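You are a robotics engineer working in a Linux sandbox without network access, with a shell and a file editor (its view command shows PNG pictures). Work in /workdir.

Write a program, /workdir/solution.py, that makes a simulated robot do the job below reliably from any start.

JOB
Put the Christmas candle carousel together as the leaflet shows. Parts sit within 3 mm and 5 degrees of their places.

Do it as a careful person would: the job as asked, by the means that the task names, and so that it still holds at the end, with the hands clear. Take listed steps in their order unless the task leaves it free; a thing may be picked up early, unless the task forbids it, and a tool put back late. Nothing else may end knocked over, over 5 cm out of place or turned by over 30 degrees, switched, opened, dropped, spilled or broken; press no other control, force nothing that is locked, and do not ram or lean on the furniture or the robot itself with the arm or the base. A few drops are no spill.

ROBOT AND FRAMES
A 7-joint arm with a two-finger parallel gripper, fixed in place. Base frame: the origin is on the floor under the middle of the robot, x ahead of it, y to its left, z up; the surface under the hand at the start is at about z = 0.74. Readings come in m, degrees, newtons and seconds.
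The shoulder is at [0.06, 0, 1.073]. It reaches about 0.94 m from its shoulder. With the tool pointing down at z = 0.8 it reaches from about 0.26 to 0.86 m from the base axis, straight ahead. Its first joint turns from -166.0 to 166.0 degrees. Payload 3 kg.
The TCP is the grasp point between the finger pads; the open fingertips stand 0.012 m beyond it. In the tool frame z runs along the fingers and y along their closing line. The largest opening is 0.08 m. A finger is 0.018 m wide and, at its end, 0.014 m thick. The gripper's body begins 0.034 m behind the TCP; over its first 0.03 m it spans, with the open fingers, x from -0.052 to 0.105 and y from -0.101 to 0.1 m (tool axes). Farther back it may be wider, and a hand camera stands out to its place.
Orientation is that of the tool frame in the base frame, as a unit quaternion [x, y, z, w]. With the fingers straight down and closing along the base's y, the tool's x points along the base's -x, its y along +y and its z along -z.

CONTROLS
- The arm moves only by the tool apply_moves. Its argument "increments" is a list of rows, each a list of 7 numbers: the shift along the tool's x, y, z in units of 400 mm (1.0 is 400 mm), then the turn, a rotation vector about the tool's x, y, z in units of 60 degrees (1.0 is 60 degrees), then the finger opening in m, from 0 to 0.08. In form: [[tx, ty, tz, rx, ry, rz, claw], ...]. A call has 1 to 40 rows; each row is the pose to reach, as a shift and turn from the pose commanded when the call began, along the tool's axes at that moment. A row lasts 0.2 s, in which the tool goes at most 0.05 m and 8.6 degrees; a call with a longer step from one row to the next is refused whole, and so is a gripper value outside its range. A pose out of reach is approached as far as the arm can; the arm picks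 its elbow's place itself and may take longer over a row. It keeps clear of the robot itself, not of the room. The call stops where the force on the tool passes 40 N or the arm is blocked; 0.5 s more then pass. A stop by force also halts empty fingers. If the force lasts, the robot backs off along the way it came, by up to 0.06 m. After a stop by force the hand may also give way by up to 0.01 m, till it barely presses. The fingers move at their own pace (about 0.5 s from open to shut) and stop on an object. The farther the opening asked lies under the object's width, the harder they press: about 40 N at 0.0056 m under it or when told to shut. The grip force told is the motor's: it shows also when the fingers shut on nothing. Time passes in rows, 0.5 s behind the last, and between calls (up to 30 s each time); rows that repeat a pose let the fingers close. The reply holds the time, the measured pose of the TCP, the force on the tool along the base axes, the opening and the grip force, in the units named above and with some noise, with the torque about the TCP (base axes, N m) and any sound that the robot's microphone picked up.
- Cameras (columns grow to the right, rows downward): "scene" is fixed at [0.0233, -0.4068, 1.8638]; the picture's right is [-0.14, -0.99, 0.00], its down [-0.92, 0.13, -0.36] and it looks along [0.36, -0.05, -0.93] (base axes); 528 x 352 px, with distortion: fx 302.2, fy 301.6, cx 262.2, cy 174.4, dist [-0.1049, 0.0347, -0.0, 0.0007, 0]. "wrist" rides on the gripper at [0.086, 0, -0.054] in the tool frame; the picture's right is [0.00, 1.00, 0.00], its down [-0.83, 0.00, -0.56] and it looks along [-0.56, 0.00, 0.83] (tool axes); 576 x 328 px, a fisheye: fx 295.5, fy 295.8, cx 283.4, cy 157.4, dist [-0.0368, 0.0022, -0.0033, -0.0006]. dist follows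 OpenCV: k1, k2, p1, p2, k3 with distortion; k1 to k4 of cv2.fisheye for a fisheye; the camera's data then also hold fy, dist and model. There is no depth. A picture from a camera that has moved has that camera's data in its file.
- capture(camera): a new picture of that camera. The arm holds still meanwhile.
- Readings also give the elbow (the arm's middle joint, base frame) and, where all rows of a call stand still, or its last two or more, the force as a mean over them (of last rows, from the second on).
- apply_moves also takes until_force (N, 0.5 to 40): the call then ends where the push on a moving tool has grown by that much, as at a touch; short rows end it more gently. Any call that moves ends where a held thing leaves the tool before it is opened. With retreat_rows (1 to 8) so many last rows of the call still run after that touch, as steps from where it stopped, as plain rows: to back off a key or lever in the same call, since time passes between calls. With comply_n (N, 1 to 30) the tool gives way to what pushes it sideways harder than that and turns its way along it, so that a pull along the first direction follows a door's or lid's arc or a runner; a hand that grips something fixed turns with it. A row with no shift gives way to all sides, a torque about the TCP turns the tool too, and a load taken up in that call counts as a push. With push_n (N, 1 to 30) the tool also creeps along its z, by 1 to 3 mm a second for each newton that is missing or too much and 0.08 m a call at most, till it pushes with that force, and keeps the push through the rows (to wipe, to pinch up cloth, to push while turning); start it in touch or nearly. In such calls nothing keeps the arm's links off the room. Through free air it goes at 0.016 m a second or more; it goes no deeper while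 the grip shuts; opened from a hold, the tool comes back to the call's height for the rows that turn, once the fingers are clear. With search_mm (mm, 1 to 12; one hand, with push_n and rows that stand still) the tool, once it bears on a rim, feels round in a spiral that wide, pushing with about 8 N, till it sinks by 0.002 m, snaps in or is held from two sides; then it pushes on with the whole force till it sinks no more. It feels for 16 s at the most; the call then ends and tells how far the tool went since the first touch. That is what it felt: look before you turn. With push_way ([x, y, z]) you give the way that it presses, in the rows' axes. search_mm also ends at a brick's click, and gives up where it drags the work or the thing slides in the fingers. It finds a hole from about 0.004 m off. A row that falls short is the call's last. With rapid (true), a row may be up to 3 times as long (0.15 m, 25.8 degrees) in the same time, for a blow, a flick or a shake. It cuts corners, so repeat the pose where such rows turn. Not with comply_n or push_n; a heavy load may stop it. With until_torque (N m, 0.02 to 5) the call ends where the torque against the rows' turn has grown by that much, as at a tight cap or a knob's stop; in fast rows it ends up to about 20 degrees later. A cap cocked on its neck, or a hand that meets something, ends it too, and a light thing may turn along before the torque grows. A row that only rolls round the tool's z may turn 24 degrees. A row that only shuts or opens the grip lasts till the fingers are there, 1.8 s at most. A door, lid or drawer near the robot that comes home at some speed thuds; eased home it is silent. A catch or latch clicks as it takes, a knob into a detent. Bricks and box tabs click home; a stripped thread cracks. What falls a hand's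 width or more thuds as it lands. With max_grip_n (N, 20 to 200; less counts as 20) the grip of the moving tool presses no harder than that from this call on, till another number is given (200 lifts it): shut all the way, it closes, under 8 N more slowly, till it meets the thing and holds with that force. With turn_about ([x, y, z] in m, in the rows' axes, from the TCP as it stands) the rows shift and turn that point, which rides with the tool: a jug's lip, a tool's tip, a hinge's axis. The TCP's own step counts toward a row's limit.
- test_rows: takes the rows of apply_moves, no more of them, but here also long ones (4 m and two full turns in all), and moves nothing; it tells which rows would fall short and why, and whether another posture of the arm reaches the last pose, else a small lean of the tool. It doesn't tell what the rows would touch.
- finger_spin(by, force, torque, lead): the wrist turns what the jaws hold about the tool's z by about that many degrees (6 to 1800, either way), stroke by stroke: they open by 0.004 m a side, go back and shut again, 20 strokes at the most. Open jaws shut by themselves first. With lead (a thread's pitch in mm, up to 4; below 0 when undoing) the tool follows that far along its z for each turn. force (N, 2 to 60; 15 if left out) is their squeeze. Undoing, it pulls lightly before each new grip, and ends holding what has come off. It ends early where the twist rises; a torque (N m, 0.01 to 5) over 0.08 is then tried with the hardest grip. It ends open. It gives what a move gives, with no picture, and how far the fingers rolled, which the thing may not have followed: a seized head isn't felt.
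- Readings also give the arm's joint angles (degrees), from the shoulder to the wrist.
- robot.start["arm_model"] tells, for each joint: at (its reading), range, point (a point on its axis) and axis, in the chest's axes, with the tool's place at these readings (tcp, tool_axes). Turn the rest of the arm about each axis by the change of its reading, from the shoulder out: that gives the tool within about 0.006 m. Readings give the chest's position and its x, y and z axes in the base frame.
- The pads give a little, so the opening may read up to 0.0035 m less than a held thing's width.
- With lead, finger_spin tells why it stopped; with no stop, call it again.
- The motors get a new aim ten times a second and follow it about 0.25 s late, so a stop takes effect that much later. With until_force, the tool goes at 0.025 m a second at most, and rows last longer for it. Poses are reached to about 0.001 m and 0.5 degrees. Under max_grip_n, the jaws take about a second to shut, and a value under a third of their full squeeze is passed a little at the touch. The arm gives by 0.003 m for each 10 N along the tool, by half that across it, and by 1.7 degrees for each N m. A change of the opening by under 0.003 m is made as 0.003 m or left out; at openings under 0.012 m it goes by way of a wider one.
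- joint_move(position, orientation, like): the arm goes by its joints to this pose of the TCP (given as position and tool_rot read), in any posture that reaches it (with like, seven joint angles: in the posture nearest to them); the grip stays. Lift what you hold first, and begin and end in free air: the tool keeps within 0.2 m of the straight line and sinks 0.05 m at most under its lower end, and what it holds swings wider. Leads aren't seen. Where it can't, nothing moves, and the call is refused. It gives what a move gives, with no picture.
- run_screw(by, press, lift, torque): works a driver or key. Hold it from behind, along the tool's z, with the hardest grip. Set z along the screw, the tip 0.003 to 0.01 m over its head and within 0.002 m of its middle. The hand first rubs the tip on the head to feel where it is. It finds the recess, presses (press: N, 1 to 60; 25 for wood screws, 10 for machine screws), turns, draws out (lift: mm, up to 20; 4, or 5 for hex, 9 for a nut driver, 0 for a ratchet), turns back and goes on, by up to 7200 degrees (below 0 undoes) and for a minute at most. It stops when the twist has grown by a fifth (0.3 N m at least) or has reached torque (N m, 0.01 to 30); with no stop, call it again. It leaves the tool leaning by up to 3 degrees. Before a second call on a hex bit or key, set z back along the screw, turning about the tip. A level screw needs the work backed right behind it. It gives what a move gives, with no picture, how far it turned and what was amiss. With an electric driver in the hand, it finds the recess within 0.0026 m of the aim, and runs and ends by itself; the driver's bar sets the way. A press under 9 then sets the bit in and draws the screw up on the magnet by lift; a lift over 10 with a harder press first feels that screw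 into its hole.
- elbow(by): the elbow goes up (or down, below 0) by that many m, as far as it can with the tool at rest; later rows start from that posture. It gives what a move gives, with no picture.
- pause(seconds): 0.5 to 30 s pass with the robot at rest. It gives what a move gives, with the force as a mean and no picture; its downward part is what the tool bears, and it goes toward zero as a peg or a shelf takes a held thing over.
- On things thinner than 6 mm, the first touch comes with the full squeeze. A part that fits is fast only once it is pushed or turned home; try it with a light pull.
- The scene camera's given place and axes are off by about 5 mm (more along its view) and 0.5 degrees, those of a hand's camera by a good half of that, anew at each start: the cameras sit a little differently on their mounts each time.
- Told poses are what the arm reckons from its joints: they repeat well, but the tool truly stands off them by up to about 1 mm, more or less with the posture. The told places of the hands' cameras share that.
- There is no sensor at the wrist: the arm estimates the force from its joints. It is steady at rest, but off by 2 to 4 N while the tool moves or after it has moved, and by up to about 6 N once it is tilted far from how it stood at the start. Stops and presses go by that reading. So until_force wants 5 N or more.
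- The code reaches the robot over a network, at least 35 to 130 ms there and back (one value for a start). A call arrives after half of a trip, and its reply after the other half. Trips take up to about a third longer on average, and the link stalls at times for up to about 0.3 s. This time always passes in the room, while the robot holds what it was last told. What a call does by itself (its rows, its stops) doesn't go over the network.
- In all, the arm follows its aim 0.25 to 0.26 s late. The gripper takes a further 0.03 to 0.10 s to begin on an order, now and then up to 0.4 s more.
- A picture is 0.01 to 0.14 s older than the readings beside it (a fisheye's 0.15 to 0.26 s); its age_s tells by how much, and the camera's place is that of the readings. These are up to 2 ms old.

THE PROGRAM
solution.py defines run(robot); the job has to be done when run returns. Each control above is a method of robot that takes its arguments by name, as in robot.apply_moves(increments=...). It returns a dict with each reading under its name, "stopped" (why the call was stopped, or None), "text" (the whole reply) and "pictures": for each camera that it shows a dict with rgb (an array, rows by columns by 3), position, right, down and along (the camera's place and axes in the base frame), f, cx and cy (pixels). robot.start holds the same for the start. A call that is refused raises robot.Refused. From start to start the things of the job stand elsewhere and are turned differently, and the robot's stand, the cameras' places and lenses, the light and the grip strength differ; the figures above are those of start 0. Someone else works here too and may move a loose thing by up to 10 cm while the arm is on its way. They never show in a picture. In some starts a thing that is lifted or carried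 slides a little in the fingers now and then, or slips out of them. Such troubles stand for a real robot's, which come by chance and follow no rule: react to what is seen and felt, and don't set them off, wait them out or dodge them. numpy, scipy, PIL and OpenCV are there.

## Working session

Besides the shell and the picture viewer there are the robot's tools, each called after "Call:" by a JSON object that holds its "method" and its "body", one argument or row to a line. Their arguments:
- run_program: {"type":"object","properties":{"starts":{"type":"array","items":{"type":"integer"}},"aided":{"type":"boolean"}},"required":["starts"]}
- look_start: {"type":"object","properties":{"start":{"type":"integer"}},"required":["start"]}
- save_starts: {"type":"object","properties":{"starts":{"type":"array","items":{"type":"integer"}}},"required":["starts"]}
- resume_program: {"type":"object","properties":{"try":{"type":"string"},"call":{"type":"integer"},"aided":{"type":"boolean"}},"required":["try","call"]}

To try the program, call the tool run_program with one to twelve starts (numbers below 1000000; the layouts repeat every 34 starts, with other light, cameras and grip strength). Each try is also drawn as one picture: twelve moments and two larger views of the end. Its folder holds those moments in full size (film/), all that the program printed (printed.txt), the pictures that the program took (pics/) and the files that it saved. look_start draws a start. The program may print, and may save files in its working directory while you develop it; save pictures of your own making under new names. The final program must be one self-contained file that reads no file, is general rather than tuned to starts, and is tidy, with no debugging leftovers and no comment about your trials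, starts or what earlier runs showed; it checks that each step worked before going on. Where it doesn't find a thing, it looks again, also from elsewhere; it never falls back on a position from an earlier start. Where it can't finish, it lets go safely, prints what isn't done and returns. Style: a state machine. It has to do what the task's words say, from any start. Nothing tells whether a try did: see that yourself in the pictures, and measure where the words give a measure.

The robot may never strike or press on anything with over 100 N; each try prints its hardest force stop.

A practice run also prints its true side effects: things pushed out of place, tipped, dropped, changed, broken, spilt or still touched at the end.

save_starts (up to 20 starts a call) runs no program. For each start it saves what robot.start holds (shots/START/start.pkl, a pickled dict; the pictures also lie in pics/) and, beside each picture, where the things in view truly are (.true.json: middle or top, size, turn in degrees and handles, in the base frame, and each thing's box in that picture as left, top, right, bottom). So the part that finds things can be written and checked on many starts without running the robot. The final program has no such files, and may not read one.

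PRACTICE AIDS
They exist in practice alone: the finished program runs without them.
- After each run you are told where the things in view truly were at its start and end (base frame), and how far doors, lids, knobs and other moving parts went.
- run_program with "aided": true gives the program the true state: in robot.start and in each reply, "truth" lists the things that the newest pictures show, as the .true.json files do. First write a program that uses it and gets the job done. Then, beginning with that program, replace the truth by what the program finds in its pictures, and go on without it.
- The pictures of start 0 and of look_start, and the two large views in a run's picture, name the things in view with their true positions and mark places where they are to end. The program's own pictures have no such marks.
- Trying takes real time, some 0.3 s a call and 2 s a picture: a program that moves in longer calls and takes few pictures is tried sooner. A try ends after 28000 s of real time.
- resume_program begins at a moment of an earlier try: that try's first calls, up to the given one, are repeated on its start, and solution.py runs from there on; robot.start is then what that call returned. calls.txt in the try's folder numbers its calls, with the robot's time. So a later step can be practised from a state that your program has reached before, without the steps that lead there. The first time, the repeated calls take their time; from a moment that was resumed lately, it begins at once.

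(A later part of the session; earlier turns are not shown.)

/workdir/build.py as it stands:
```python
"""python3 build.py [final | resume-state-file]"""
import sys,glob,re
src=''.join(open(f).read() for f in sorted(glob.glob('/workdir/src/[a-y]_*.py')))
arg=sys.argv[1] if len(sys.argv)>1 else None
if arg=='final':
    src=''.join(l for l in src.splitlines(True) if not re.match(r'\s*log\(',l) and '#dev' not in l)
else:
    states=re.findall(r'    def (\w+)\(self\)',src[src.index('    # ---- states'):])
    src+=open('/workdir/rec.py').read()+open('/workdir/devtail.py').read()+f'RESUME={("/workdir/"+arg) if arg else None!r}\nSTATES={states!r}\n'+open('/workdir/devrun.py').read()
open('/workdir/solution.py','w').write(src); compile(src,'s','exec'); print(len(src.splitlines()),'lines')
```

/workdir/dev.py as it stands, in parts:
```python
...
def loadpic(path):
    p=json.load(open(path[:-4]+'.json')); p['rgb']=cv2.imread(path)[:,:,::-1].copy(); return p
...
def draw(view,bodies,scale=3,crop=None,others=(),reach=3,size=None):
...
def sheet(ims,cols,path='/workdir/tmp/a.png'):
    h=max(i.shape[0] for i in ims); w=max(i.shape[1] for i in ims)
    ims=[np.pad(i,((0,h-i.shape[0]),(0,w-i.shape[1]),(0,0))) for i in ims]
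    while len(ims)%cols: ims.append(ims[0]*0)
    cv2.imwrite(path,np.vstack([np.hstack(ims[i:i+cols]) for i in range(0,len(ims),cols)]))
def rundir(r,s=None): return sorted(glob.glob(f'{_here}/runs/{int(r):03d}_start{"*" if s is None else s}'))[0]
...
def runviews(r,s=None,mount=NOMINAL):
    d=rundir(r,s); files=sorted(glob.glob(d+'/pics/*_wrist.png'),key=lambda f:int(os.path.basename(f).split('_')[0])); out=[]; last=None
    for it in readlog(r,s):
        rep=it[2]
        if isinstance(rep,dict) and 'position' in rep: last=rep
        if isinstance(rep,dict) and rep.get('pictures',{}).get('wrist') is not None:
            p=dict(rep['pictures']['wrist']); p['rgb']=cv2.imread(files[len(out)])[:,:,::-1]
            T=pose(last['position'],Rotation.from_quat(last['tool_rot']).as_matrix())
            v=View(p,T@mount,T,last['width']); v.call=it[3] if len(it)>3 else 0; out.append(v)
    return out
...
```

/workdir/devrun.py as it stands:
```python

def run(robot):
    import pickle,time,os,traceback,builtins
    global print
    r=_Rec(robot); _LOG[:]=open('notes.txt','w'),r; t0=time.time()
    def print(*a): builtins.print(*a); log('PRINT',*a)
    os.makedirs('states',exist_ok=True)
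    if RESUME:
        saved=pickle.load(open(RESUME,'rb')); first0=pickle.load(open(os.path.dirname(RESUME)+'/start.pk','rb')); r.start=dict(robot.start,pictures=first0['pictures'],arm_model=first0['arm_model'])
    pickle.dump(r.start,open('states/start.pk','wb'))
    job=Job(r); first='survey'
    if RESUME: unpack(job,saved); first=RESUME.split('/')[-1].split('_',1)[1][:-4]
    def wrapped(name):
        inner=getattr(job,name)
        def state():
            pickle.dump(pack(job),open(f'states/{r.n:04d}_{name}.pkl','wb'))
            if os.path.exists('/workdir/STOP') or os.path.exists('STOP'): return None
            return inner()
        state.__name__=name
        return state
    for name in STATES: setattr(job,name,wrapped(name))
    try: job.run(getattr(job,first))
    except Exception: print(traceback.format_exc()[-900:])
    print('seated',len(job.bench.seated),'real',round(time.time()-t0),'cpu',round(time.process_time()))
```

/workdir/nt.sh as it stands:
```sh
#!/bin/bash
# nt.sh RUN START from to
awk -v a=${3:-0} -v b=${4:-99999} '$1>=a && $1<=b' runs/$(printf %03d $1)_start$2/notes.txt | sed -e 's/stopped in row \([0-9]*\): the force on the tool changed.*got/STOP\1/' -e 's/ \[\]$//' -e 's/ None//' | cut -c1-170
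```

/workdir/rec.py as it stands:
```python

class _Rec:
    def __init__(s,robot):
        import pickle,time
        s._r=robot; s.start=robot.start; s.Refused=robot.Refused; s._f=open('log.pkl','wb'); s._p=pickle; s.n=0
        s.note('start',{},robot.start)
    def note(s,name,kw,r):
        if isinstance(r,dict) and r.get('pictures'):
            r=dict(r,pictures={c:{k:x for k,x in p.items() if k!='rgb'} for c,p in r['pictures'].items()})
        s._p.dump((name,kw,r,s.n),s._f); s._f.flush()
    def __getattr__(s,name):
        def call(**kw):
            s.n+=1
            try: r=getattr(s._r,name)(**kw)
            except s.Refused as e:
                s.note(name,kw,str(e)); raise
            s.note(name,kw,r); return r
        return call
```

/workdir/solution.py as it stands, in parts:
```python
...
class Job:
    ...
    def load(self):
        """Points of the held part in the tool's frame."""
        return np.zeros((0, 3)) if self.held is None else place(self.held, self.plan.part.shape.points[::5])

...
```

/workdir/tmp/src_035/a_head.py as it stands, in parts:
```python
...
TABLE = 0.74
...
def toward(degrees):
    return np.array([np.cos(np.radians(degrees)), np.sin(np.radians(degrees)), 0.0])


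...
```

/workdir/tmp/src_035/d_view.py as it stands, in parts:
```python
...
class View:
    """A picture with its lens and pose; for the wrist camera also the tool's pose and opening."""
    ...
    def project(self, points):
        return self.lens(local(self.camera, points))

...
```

View /workdir/tmp/a.png

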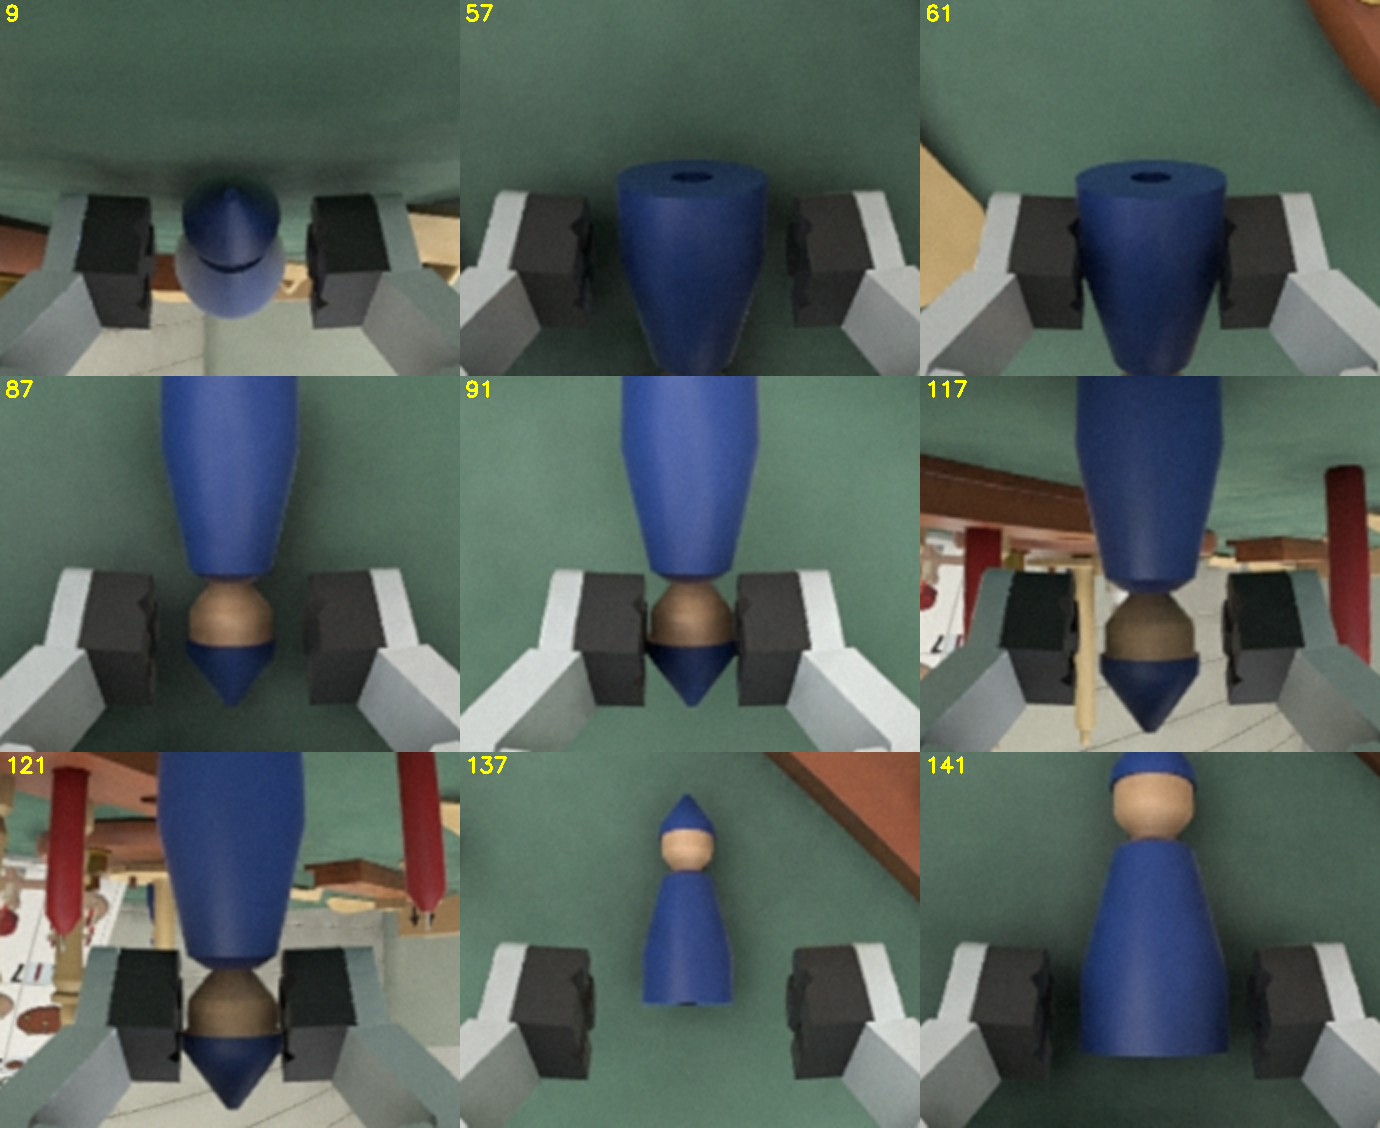

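```bash
cd /workdir && cat > ends2.py <<'E'
"""python3 ends2.py RUN start:x:y ... : last two wrist pictures, cropped round the carousel (no states needed)"""
from dev import *
r=int(sys.argv[1]); ims=[]
for a in sys.argv[2:]:
    s,x,y=a.split(':'); base=np.array([float(x),float(y),TABLE])
    files=sorted(glob.glob(rundir(r,s)+'/pics/*_wrist.png'),key=lambda f:int(os.path.basename(f).split('_')[0]))
    for f in files[-2:]:
        v=View(loadpic(f)); px=v.project(np.array([base+0.108*toward(a)+h*Z for a in range(0,360,30) for h in (0,0.19)]))
        lo,hi=px.min(0),px.max(0); m=(lo+hi)/2; h=(hi-lo).max()/2
        im=draw(v,[],320/(2*h),(*(m-h),*(m+h))); cv2.putText(im,str(s),(4,18),0,0.6,(0,255,255),2); ims.append(im)
sheet(ims,6,'/workdir/tmp/ends.png')
E
python3 ends2.py 35 170:0.402:-0.488 171:0.37:0.3 172:0.38:0.381 173:0.413:0.347 174:0.53:0.446 175:0.446:0.31 176:0.537:0.308 177:0.605:0.376 178:0.49:-0.019 179:0.325:-0.463 180:0.541:-0.098 181:0.487:0.339 && echo ok
```

```text
ok
```

View /workdir/tmp/ends.png

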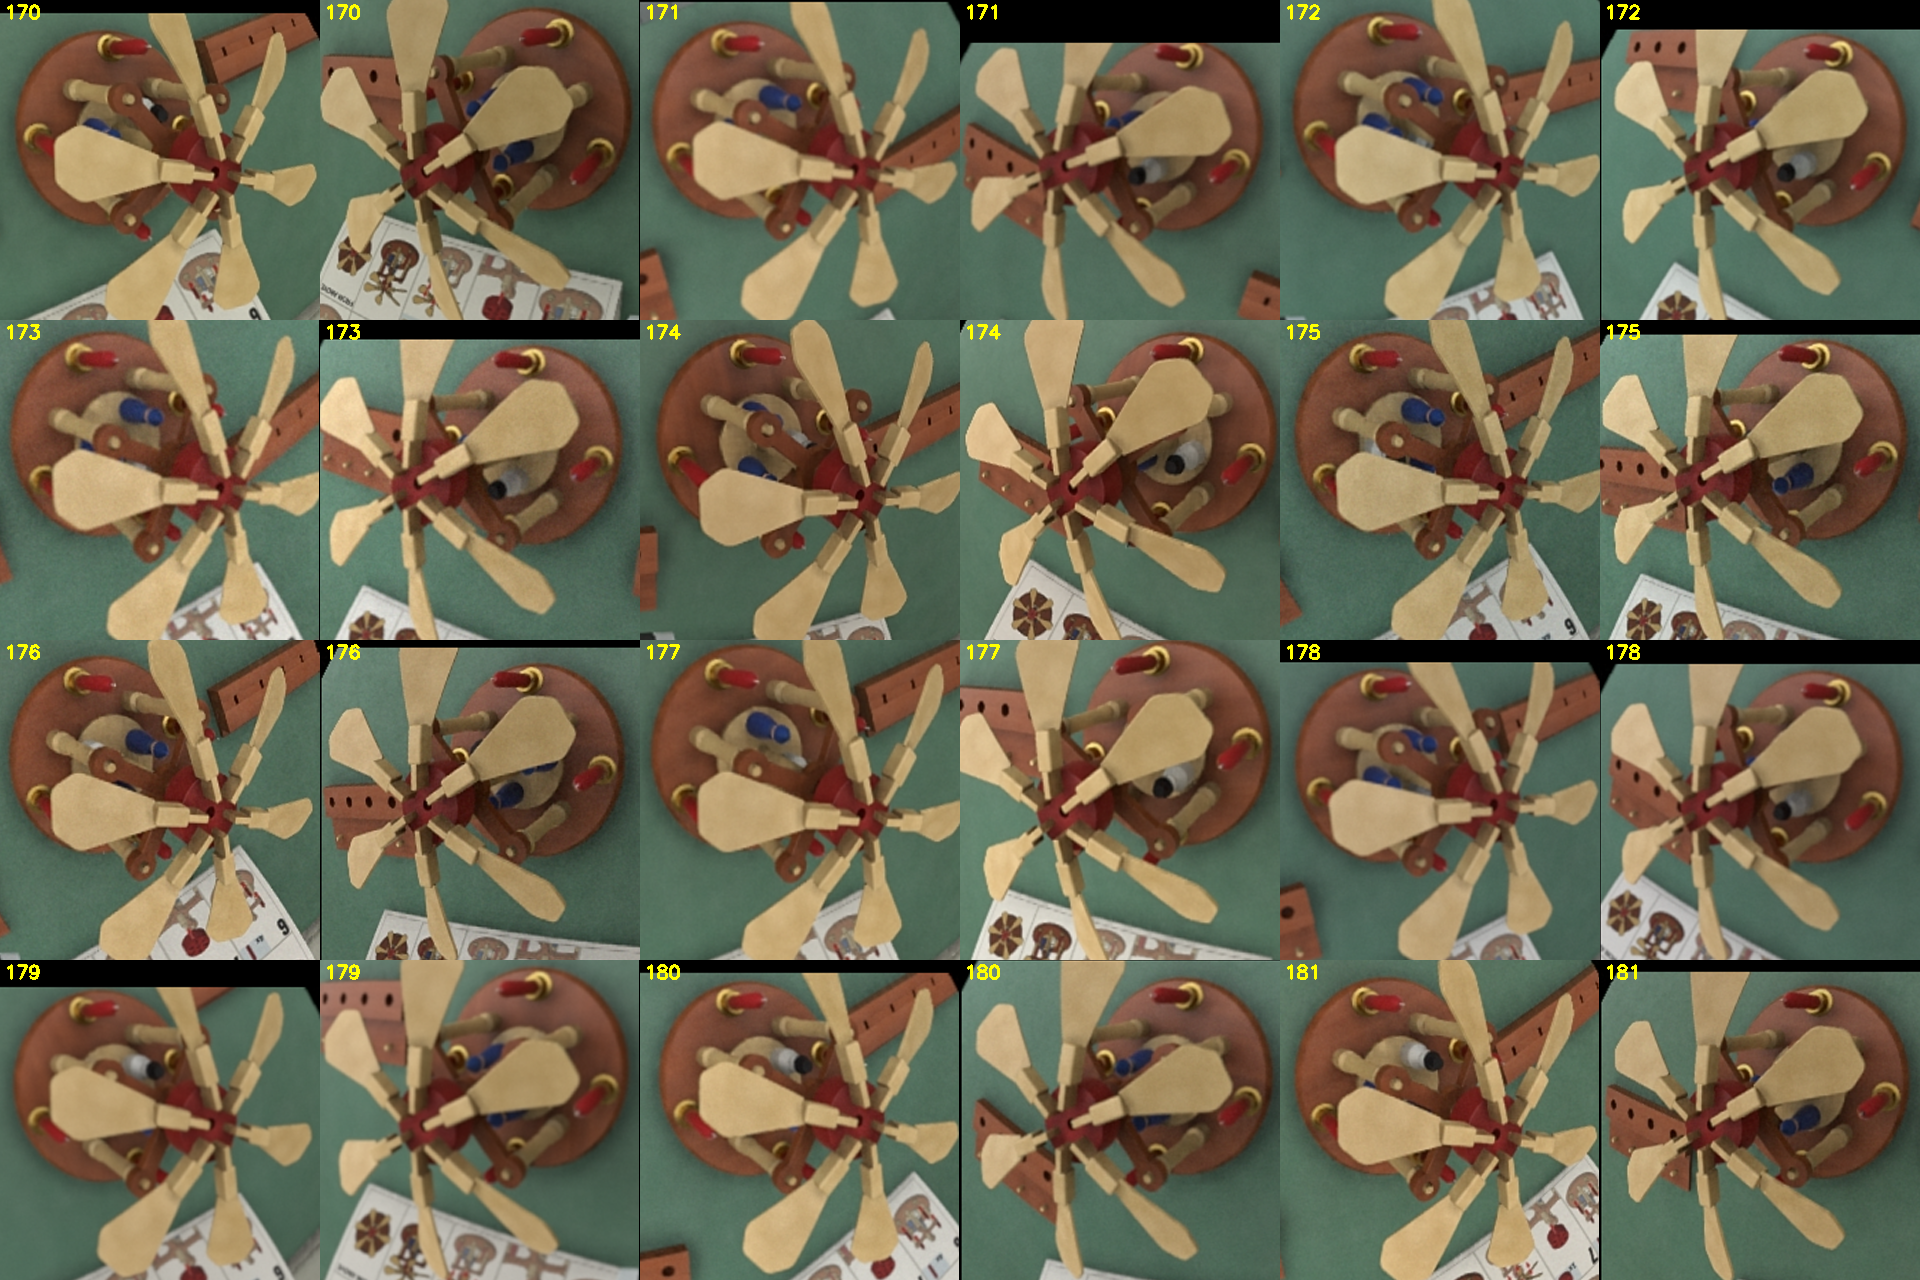

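```bash
cd /workdir && grep -vE "^[0-9]+ [0-9.]+ s (apply_moves|joint_move|pause|capture)$" runs/035_start174/calls.txt | head; cat runs/035_start174/printed.txt; cat tmp/q4.py; python3 build.py
```

```text
approach: the vane is not where it was
import sys; sys.path.insert(0,'/workdir')
from dev import *
for r in map(int,sys.argv[1:]):
  n=0
  for s in starts_of(r):
    try: L=readlog(r,s)
    except Exception: continue
    notes=[l for l in open(rundir(r,s)+'/notes.txt') if ' PLAN ' in l]
    n+=sum('vane' in l and float(re.search(r'roll (\S+)',l)[1])>5 for l in notes)
    for it in L:
        if isinstance(it[2],dict) and 'passed its limit' in (it[2].get('stopped') or ''):
            p=[l for l in notes if int(l.split()[0])<=it[3]][-1]
            k=it[1]; print(r,s,it[3],re.search(r'at (\d+) N',it[2]['stopped'])[1]+'N','claw',k['increments'][-1][6] if 'increments' in k else '-','mg',k.get('max_grip_n'),'w',it[2]['width'],re.sub(r'\[[^\]]*\] \[[^\]]*\]$','',p.strip())[4:])
  print('run',r,len(starts_of(r)),'rolled picks',n)
2176 lines
```

Call:
{"method": "run_program", "body": {
  "starts": [174],
  "aided": true
}}

```text
start 174: the program ran to its end; ended at 1383 s after 796 calls; force stops 0; side effects: none; picture: runs/036_start174/film.png
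truly, at the start (base frame, m): carousel base middle [0.53, 0.446, 0.777], turned -137.0 degrees; carousel turntable middle [0.555, 0.212, 0.814], turned -46.0 degrees; snowman figure middle [0.749, 0.098, 0.766], turned -143.0 degrees; carol singer figure middle [0.642, 0.141, 0.769], turned 40.0 degrees; carol singer figure middle [0.815, 0.19, 0.769], turned 25.0 degrees; carousel post middle [0.738, 0.423, 0.805], turned -56.0 degrees; small candle middle [0.692, 0.392, 0.782], turned -56.0 degrees; carousel post middle [0.766, 0.382, 0.805], turned -56.0 degrees; small candle middle [0.719, 0.351, 0.782], turned -56.0 degrees; carousel post middle [0.794, 0.34, 0.805], turned -56.0 degrees; small candle middle [0.747, 0.309, 0.782], turned -56.0 degrees; carousel post middle [0.821, 0.298, 0.805], turned -56.0 degrees; small candle middle [0.774, 0.267, 0.782], turned -56.0 degrees; carousel cross middle [0.195, 0.651, 0.745], turned -49.0 degrees; fan hub middle [0.335, 0.551, 0.751], turned -169.0 degrees; fan vane middle [0.222, 0.47, 0.747], turned -70.0 degrees
truly, at the end (base frame, m): carousel base middle [0.53, 0.446, 0.777], turned -137.0 degrees; carousel turntable middle [0.53, 0.446, 0.836], turned -159.0 degrees; carol singer figure middle [0.511, 0.422, 0.797], turned -93.0 degrees; carol singer figure middle [0.52, 0.474, 0.797], turned -132.0 degrees; small candle middle [0.473, 0.506, 0.794], turned 88.0 degrees; carousel post middle [0.532, 0.508, 0.817], turned -159.0 degrees; small candle middle [0.47, 0.389, 0.794], turned -163.0 degrees; carousel post middle [0.528, 0.384, 0.817], turned 95.0 degrees; small candle middle [0.586, 0.385, 0.794], turned -67.0 degrees; carousel post middle [0.468, 0.448, 0.817], turned -90.0 degrees;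 small candle middle [0.59, 0.502, 0.794], turned 151.0 degrees; carousel cross middle [0.531, 0.445, 0.868], turned -137.0 degrees; fan hub middle [0.53, 0.445, 0.908], turned 171.0 degrees; fan vane middle [0.507, 0.507, 0.919], turned 111.0 degrees; fan vane middle [0.553, 0.384, 0.919], turned -69.0 degrees; fan vane middle [0.466, 0.456, 0.919], turned 171.0 degrees
seated 20 real 1607 cpu 213
```

```bash
cd /workdir && cp tmp/solution_035.py solution.py && python3 tmp/q4.py 24 25 28 30 31 36 2>&1 | cut -c1-170; ./nt.sh 36 174 | grep -E "PLAN vane|grasp" | tail -22 | cut -c1-140; python3 - <<'E'
import json,glob,numpy as np
L=[l.split() for l in open('/workdir/runs/035_start174/calls.txt')]
for i,l in enumerate(L):
    if l[3]=='capture' and i>400 and i+3<len(L):
        f=glob.glob(f'/workdir/runs/035_start174/pics/{int(l[0]):03d}_wrist.json')
        if f:
            p=json.load(open(f[0])); 
            if p['position'][2]<0.85: print(l[0],np.round(p['position'],3),[(x[3][:5],round(float(x[1])-float(y[1]),1)) for x,y in zip(L[i+1:i+4],L[i:i+3])])
E
```

```text
24 41 641 40N claw 0.0 mg 150 w 0.0115 PLAN vane [0.323 0.408 0.747] 4.61 seat [22.00 0.00 13.80] lean -0.00 roll 19.32 
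24 44 641 40N claw 0.0 mg 150 w 0.0112 PLAN vane [0.730 0.388 0.748] 3.00 seat [22.00 0.00 13.80] lean 9.99 roll 25.24 
24 44 670 40N claw 0.0 mg 150 w 0.0152 PLAN vane [0.426 0.117 0.747] 3.55 seat [22.00 0.00 13.80] lean -9.99 roll 19.32 
24 45 573 46N claw 0.0 mg 150 w 0.0112 PLAN vane [0.697 -0.023 0.747] 1.71 seat [22.00 0.00 13.80] lean -0.00 roll 19.32 
run 24 12 rolled picks 54
25 59 594 70N claw 0.0 mg 150 w 0.0156 PLAN vane [0.457 0.302 0.748] 2.50 seat [22.00 0.00 13.80] lean -9.99 roll 19.32 
run 25 12 rolled picks 61
28 104 666 40N claw 0.0 mg 20 w 0.0119 PLAN vane [0.118 0.712 0.758] 4.99 seat [22.00 0.00 15.80] lean -0.00 roll 25.24 
run 28 8 rolled picks 41
30 119 693 40N claw 0.0 mg 20 w 0.0115 PLAN vane [0.098 0.448 0.748] 2.57 seat [22.00 0.00 13.80] lean -0.00 roll 19.32 
30 119 780 42N claw 0.0 mg 20 w 0.0115 PLAN vane [0.550 0.204 0.747] 2.48 seat [22.00 0.00 13.80] lean -0.00 roll 19.32 
run 30 8 rolled picks 55
run 31 12 rolled picks 60
run 36 1 rolled picks 5
420 grasp 13.70 [0.19 0.03 -0.05] [0.10 -0.04 -0.19] [-0.67 -0.07 3.26]
450 grasp 14.00 [-0.04 -0.09 0.12] [-0.03 -0.03 -0.04] [1.31 1.86 1.98]
481 grasp 13.70 [0.12 0.31 0.59] [-0.03 -0.18 -0.10] [0.85 1.24 0.96]
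511 grasp 52.90 [-0.00 0.09 0.50] [-0.10 -0.05 0.05] [-0.41 1.21 0.89]
529 PLAN vane [0.408 0.692 0.763] 0.03 seat [22.00 0.00 13.80] lean -0.00 roll 0.00 [63 56 0 66 1 62 14] [44 28 0 91 -0 61 -6]
539 grasp 11.30 [0.82 0.16 0.63] [-0.23 -0.15 -0.21] [-0.38 1.61 1.50]
556 PLAN vane [0.367 0.728 0.763] 0.05 seat [22.00 0.00 13.80] lean -0.00 roll 0.00 [67 60 0 58 1 65 18] [46 19 0 105 -0 58 -124]
566 grasp 11.30 [1.15 -0.13 0.65] [0.04 0.10 -0.36] [1.27 1.14 -0.09]
584 PLAN vane [0.267 0.531 0.749] 1.43 seat [22.00 0.00 13.80] lean 9.99 roll 14.43 [68 42 1 92 5 69 94] [45 23 -3 100 -10 52 59]
595 grasp 11.50 [0.34 0.15 1.26] [0.26 -0.02 0.14] [1.83 1.47 1.67]
613 PLAN vane [0.643 0.068 0.749] 2.22 seat [22.00 0.00 13.80] lean -0.00 roll 19.32 [25 26 -17 128 -36 26 -15] [35 16 8 109 -2 57 -187]
623 grasp 11.30 [-0.002 0.843 1.194] [-0.15 0.25 0.31] [-0.49 0.73 2.79]
641 PLAN vane [0.222 0.470 0.748] 4.62 TABLE [14.09 -5.16 17.68] lean 24.97 roll 0.00 [64 22 6 128 15 38 35] [69 27 1 119 1 40 -81]
652 grasp 40.30 [-0.93 0.10 -0.22] [-0.04 -0.12 0.32] [0.95 1.55 0.96]
671 PLAN vane [0.263 0.551 0.747] 2.06 seat [22.00 0.00 13.80] lean 9.99 roll 14.43 [86 32 -9 114 -23 48 36] [42 22 3 101 10 53 -73]
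681 grasp 11.50 [-0.83 0.22 -0.15] [0.068 0.167 0.843] [0.64 0.96 1.76]
699 PLAN vane [0.165 0.857 0.747] 6.95 TABLE [22.00 0.00 14.80] lean -33.96 roll 20.00 [93 64 -11 64 -17 29 -168] [63 50 3 78 7 82 -38]
711 grasp 11.50 [-0.89 -0.22 1.96] [-0.06 0.00 -0.13] [-0.28 -0.82 5.17]
732 PLAN vane [0.270 0.549 0.749] 4.62 TABLE [14.09 -5.16 17.68] lean 24.97 roll 0.00 [60 32 7 111 15 39 58] [69 27 1 119 1 40 -81]
742 grasp 40.10 [-0.65 0.75 0.39] [-0.25 -0.03 0.62] [1.080 0.280 1.100]
761 PLAN vane [0.262 0.550 0.748] 2.27 seat [22.00 0.00 13.80] lean -0.00 roll 19.32 [81 34 -4 107 -13 57 28] [62 21 -25 104 10 57 101]
771 grasp 11.30 [0.007 0.431 1.124] [0.17 0.15 0.38] [0.11 2.33 1.97]
686 [0.556 0.005 0.819] [('apply', 0.9), ('apply', 2.9), ('pause', 1.1)]
803 [0.262 0.436 0.817] [('apply', 0.8), ('apply', 3.0), ('pause', 1.0)]
```

```bash
cd /workdir && python3 - <<'E'
for run in ('035_start174','030_start119'):
    L=[l.split() for l in open(f'/workdir/runs/{run}/calls.txt')]; out=[]
    for i,l in enumerate(L[:-5]):
        if [x[3][:3] for x in L[i:i+5]]==['cap','app','app','pau','cap'] and [x[3][:3] for x in L[i-4:i]]==['cap','app','app','pau'] and i>500:
            out.append((L[i+1][0],round(float(L[i+1][1])-float(l[1]),1),round(float(L[i+2][1])-float(L[i+1][1]),1)))
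    print(run,out)
E
ls runs/035_start174/pics | tail -4
```

```text
035_start174 [('534', 2.0, 1.8), ('563', 1.9, 1.6), ('634', 1.9, 1.6), ('662', 1.0, 1.7), ('691', 1.9, 1.7), ('719', 1.9, 1.5), ('748', 1.9, 1.6), ('778', 1.9, 1.7), ('808', 1.9, 1.7)]
030_start119 [('546', 2.0, 1.8), ('575', 2.0, 1.8), ('609', 2.0, 1.8), ('637', 1.9, 1.9), ('665', 1.9, 1.8), ('693', 1.0, 1.9), ('752', 1.7, 1.8), ('780', 0.9, 1.8)]
889_wrist.json
889_wrist.png
892_wrist.json
892_wrist.png
```

```bash
cd /workdir && python3 build.py final && cmp solution.py tmp/solution_035.py && echo same
```

```text
2082 lines
same
```

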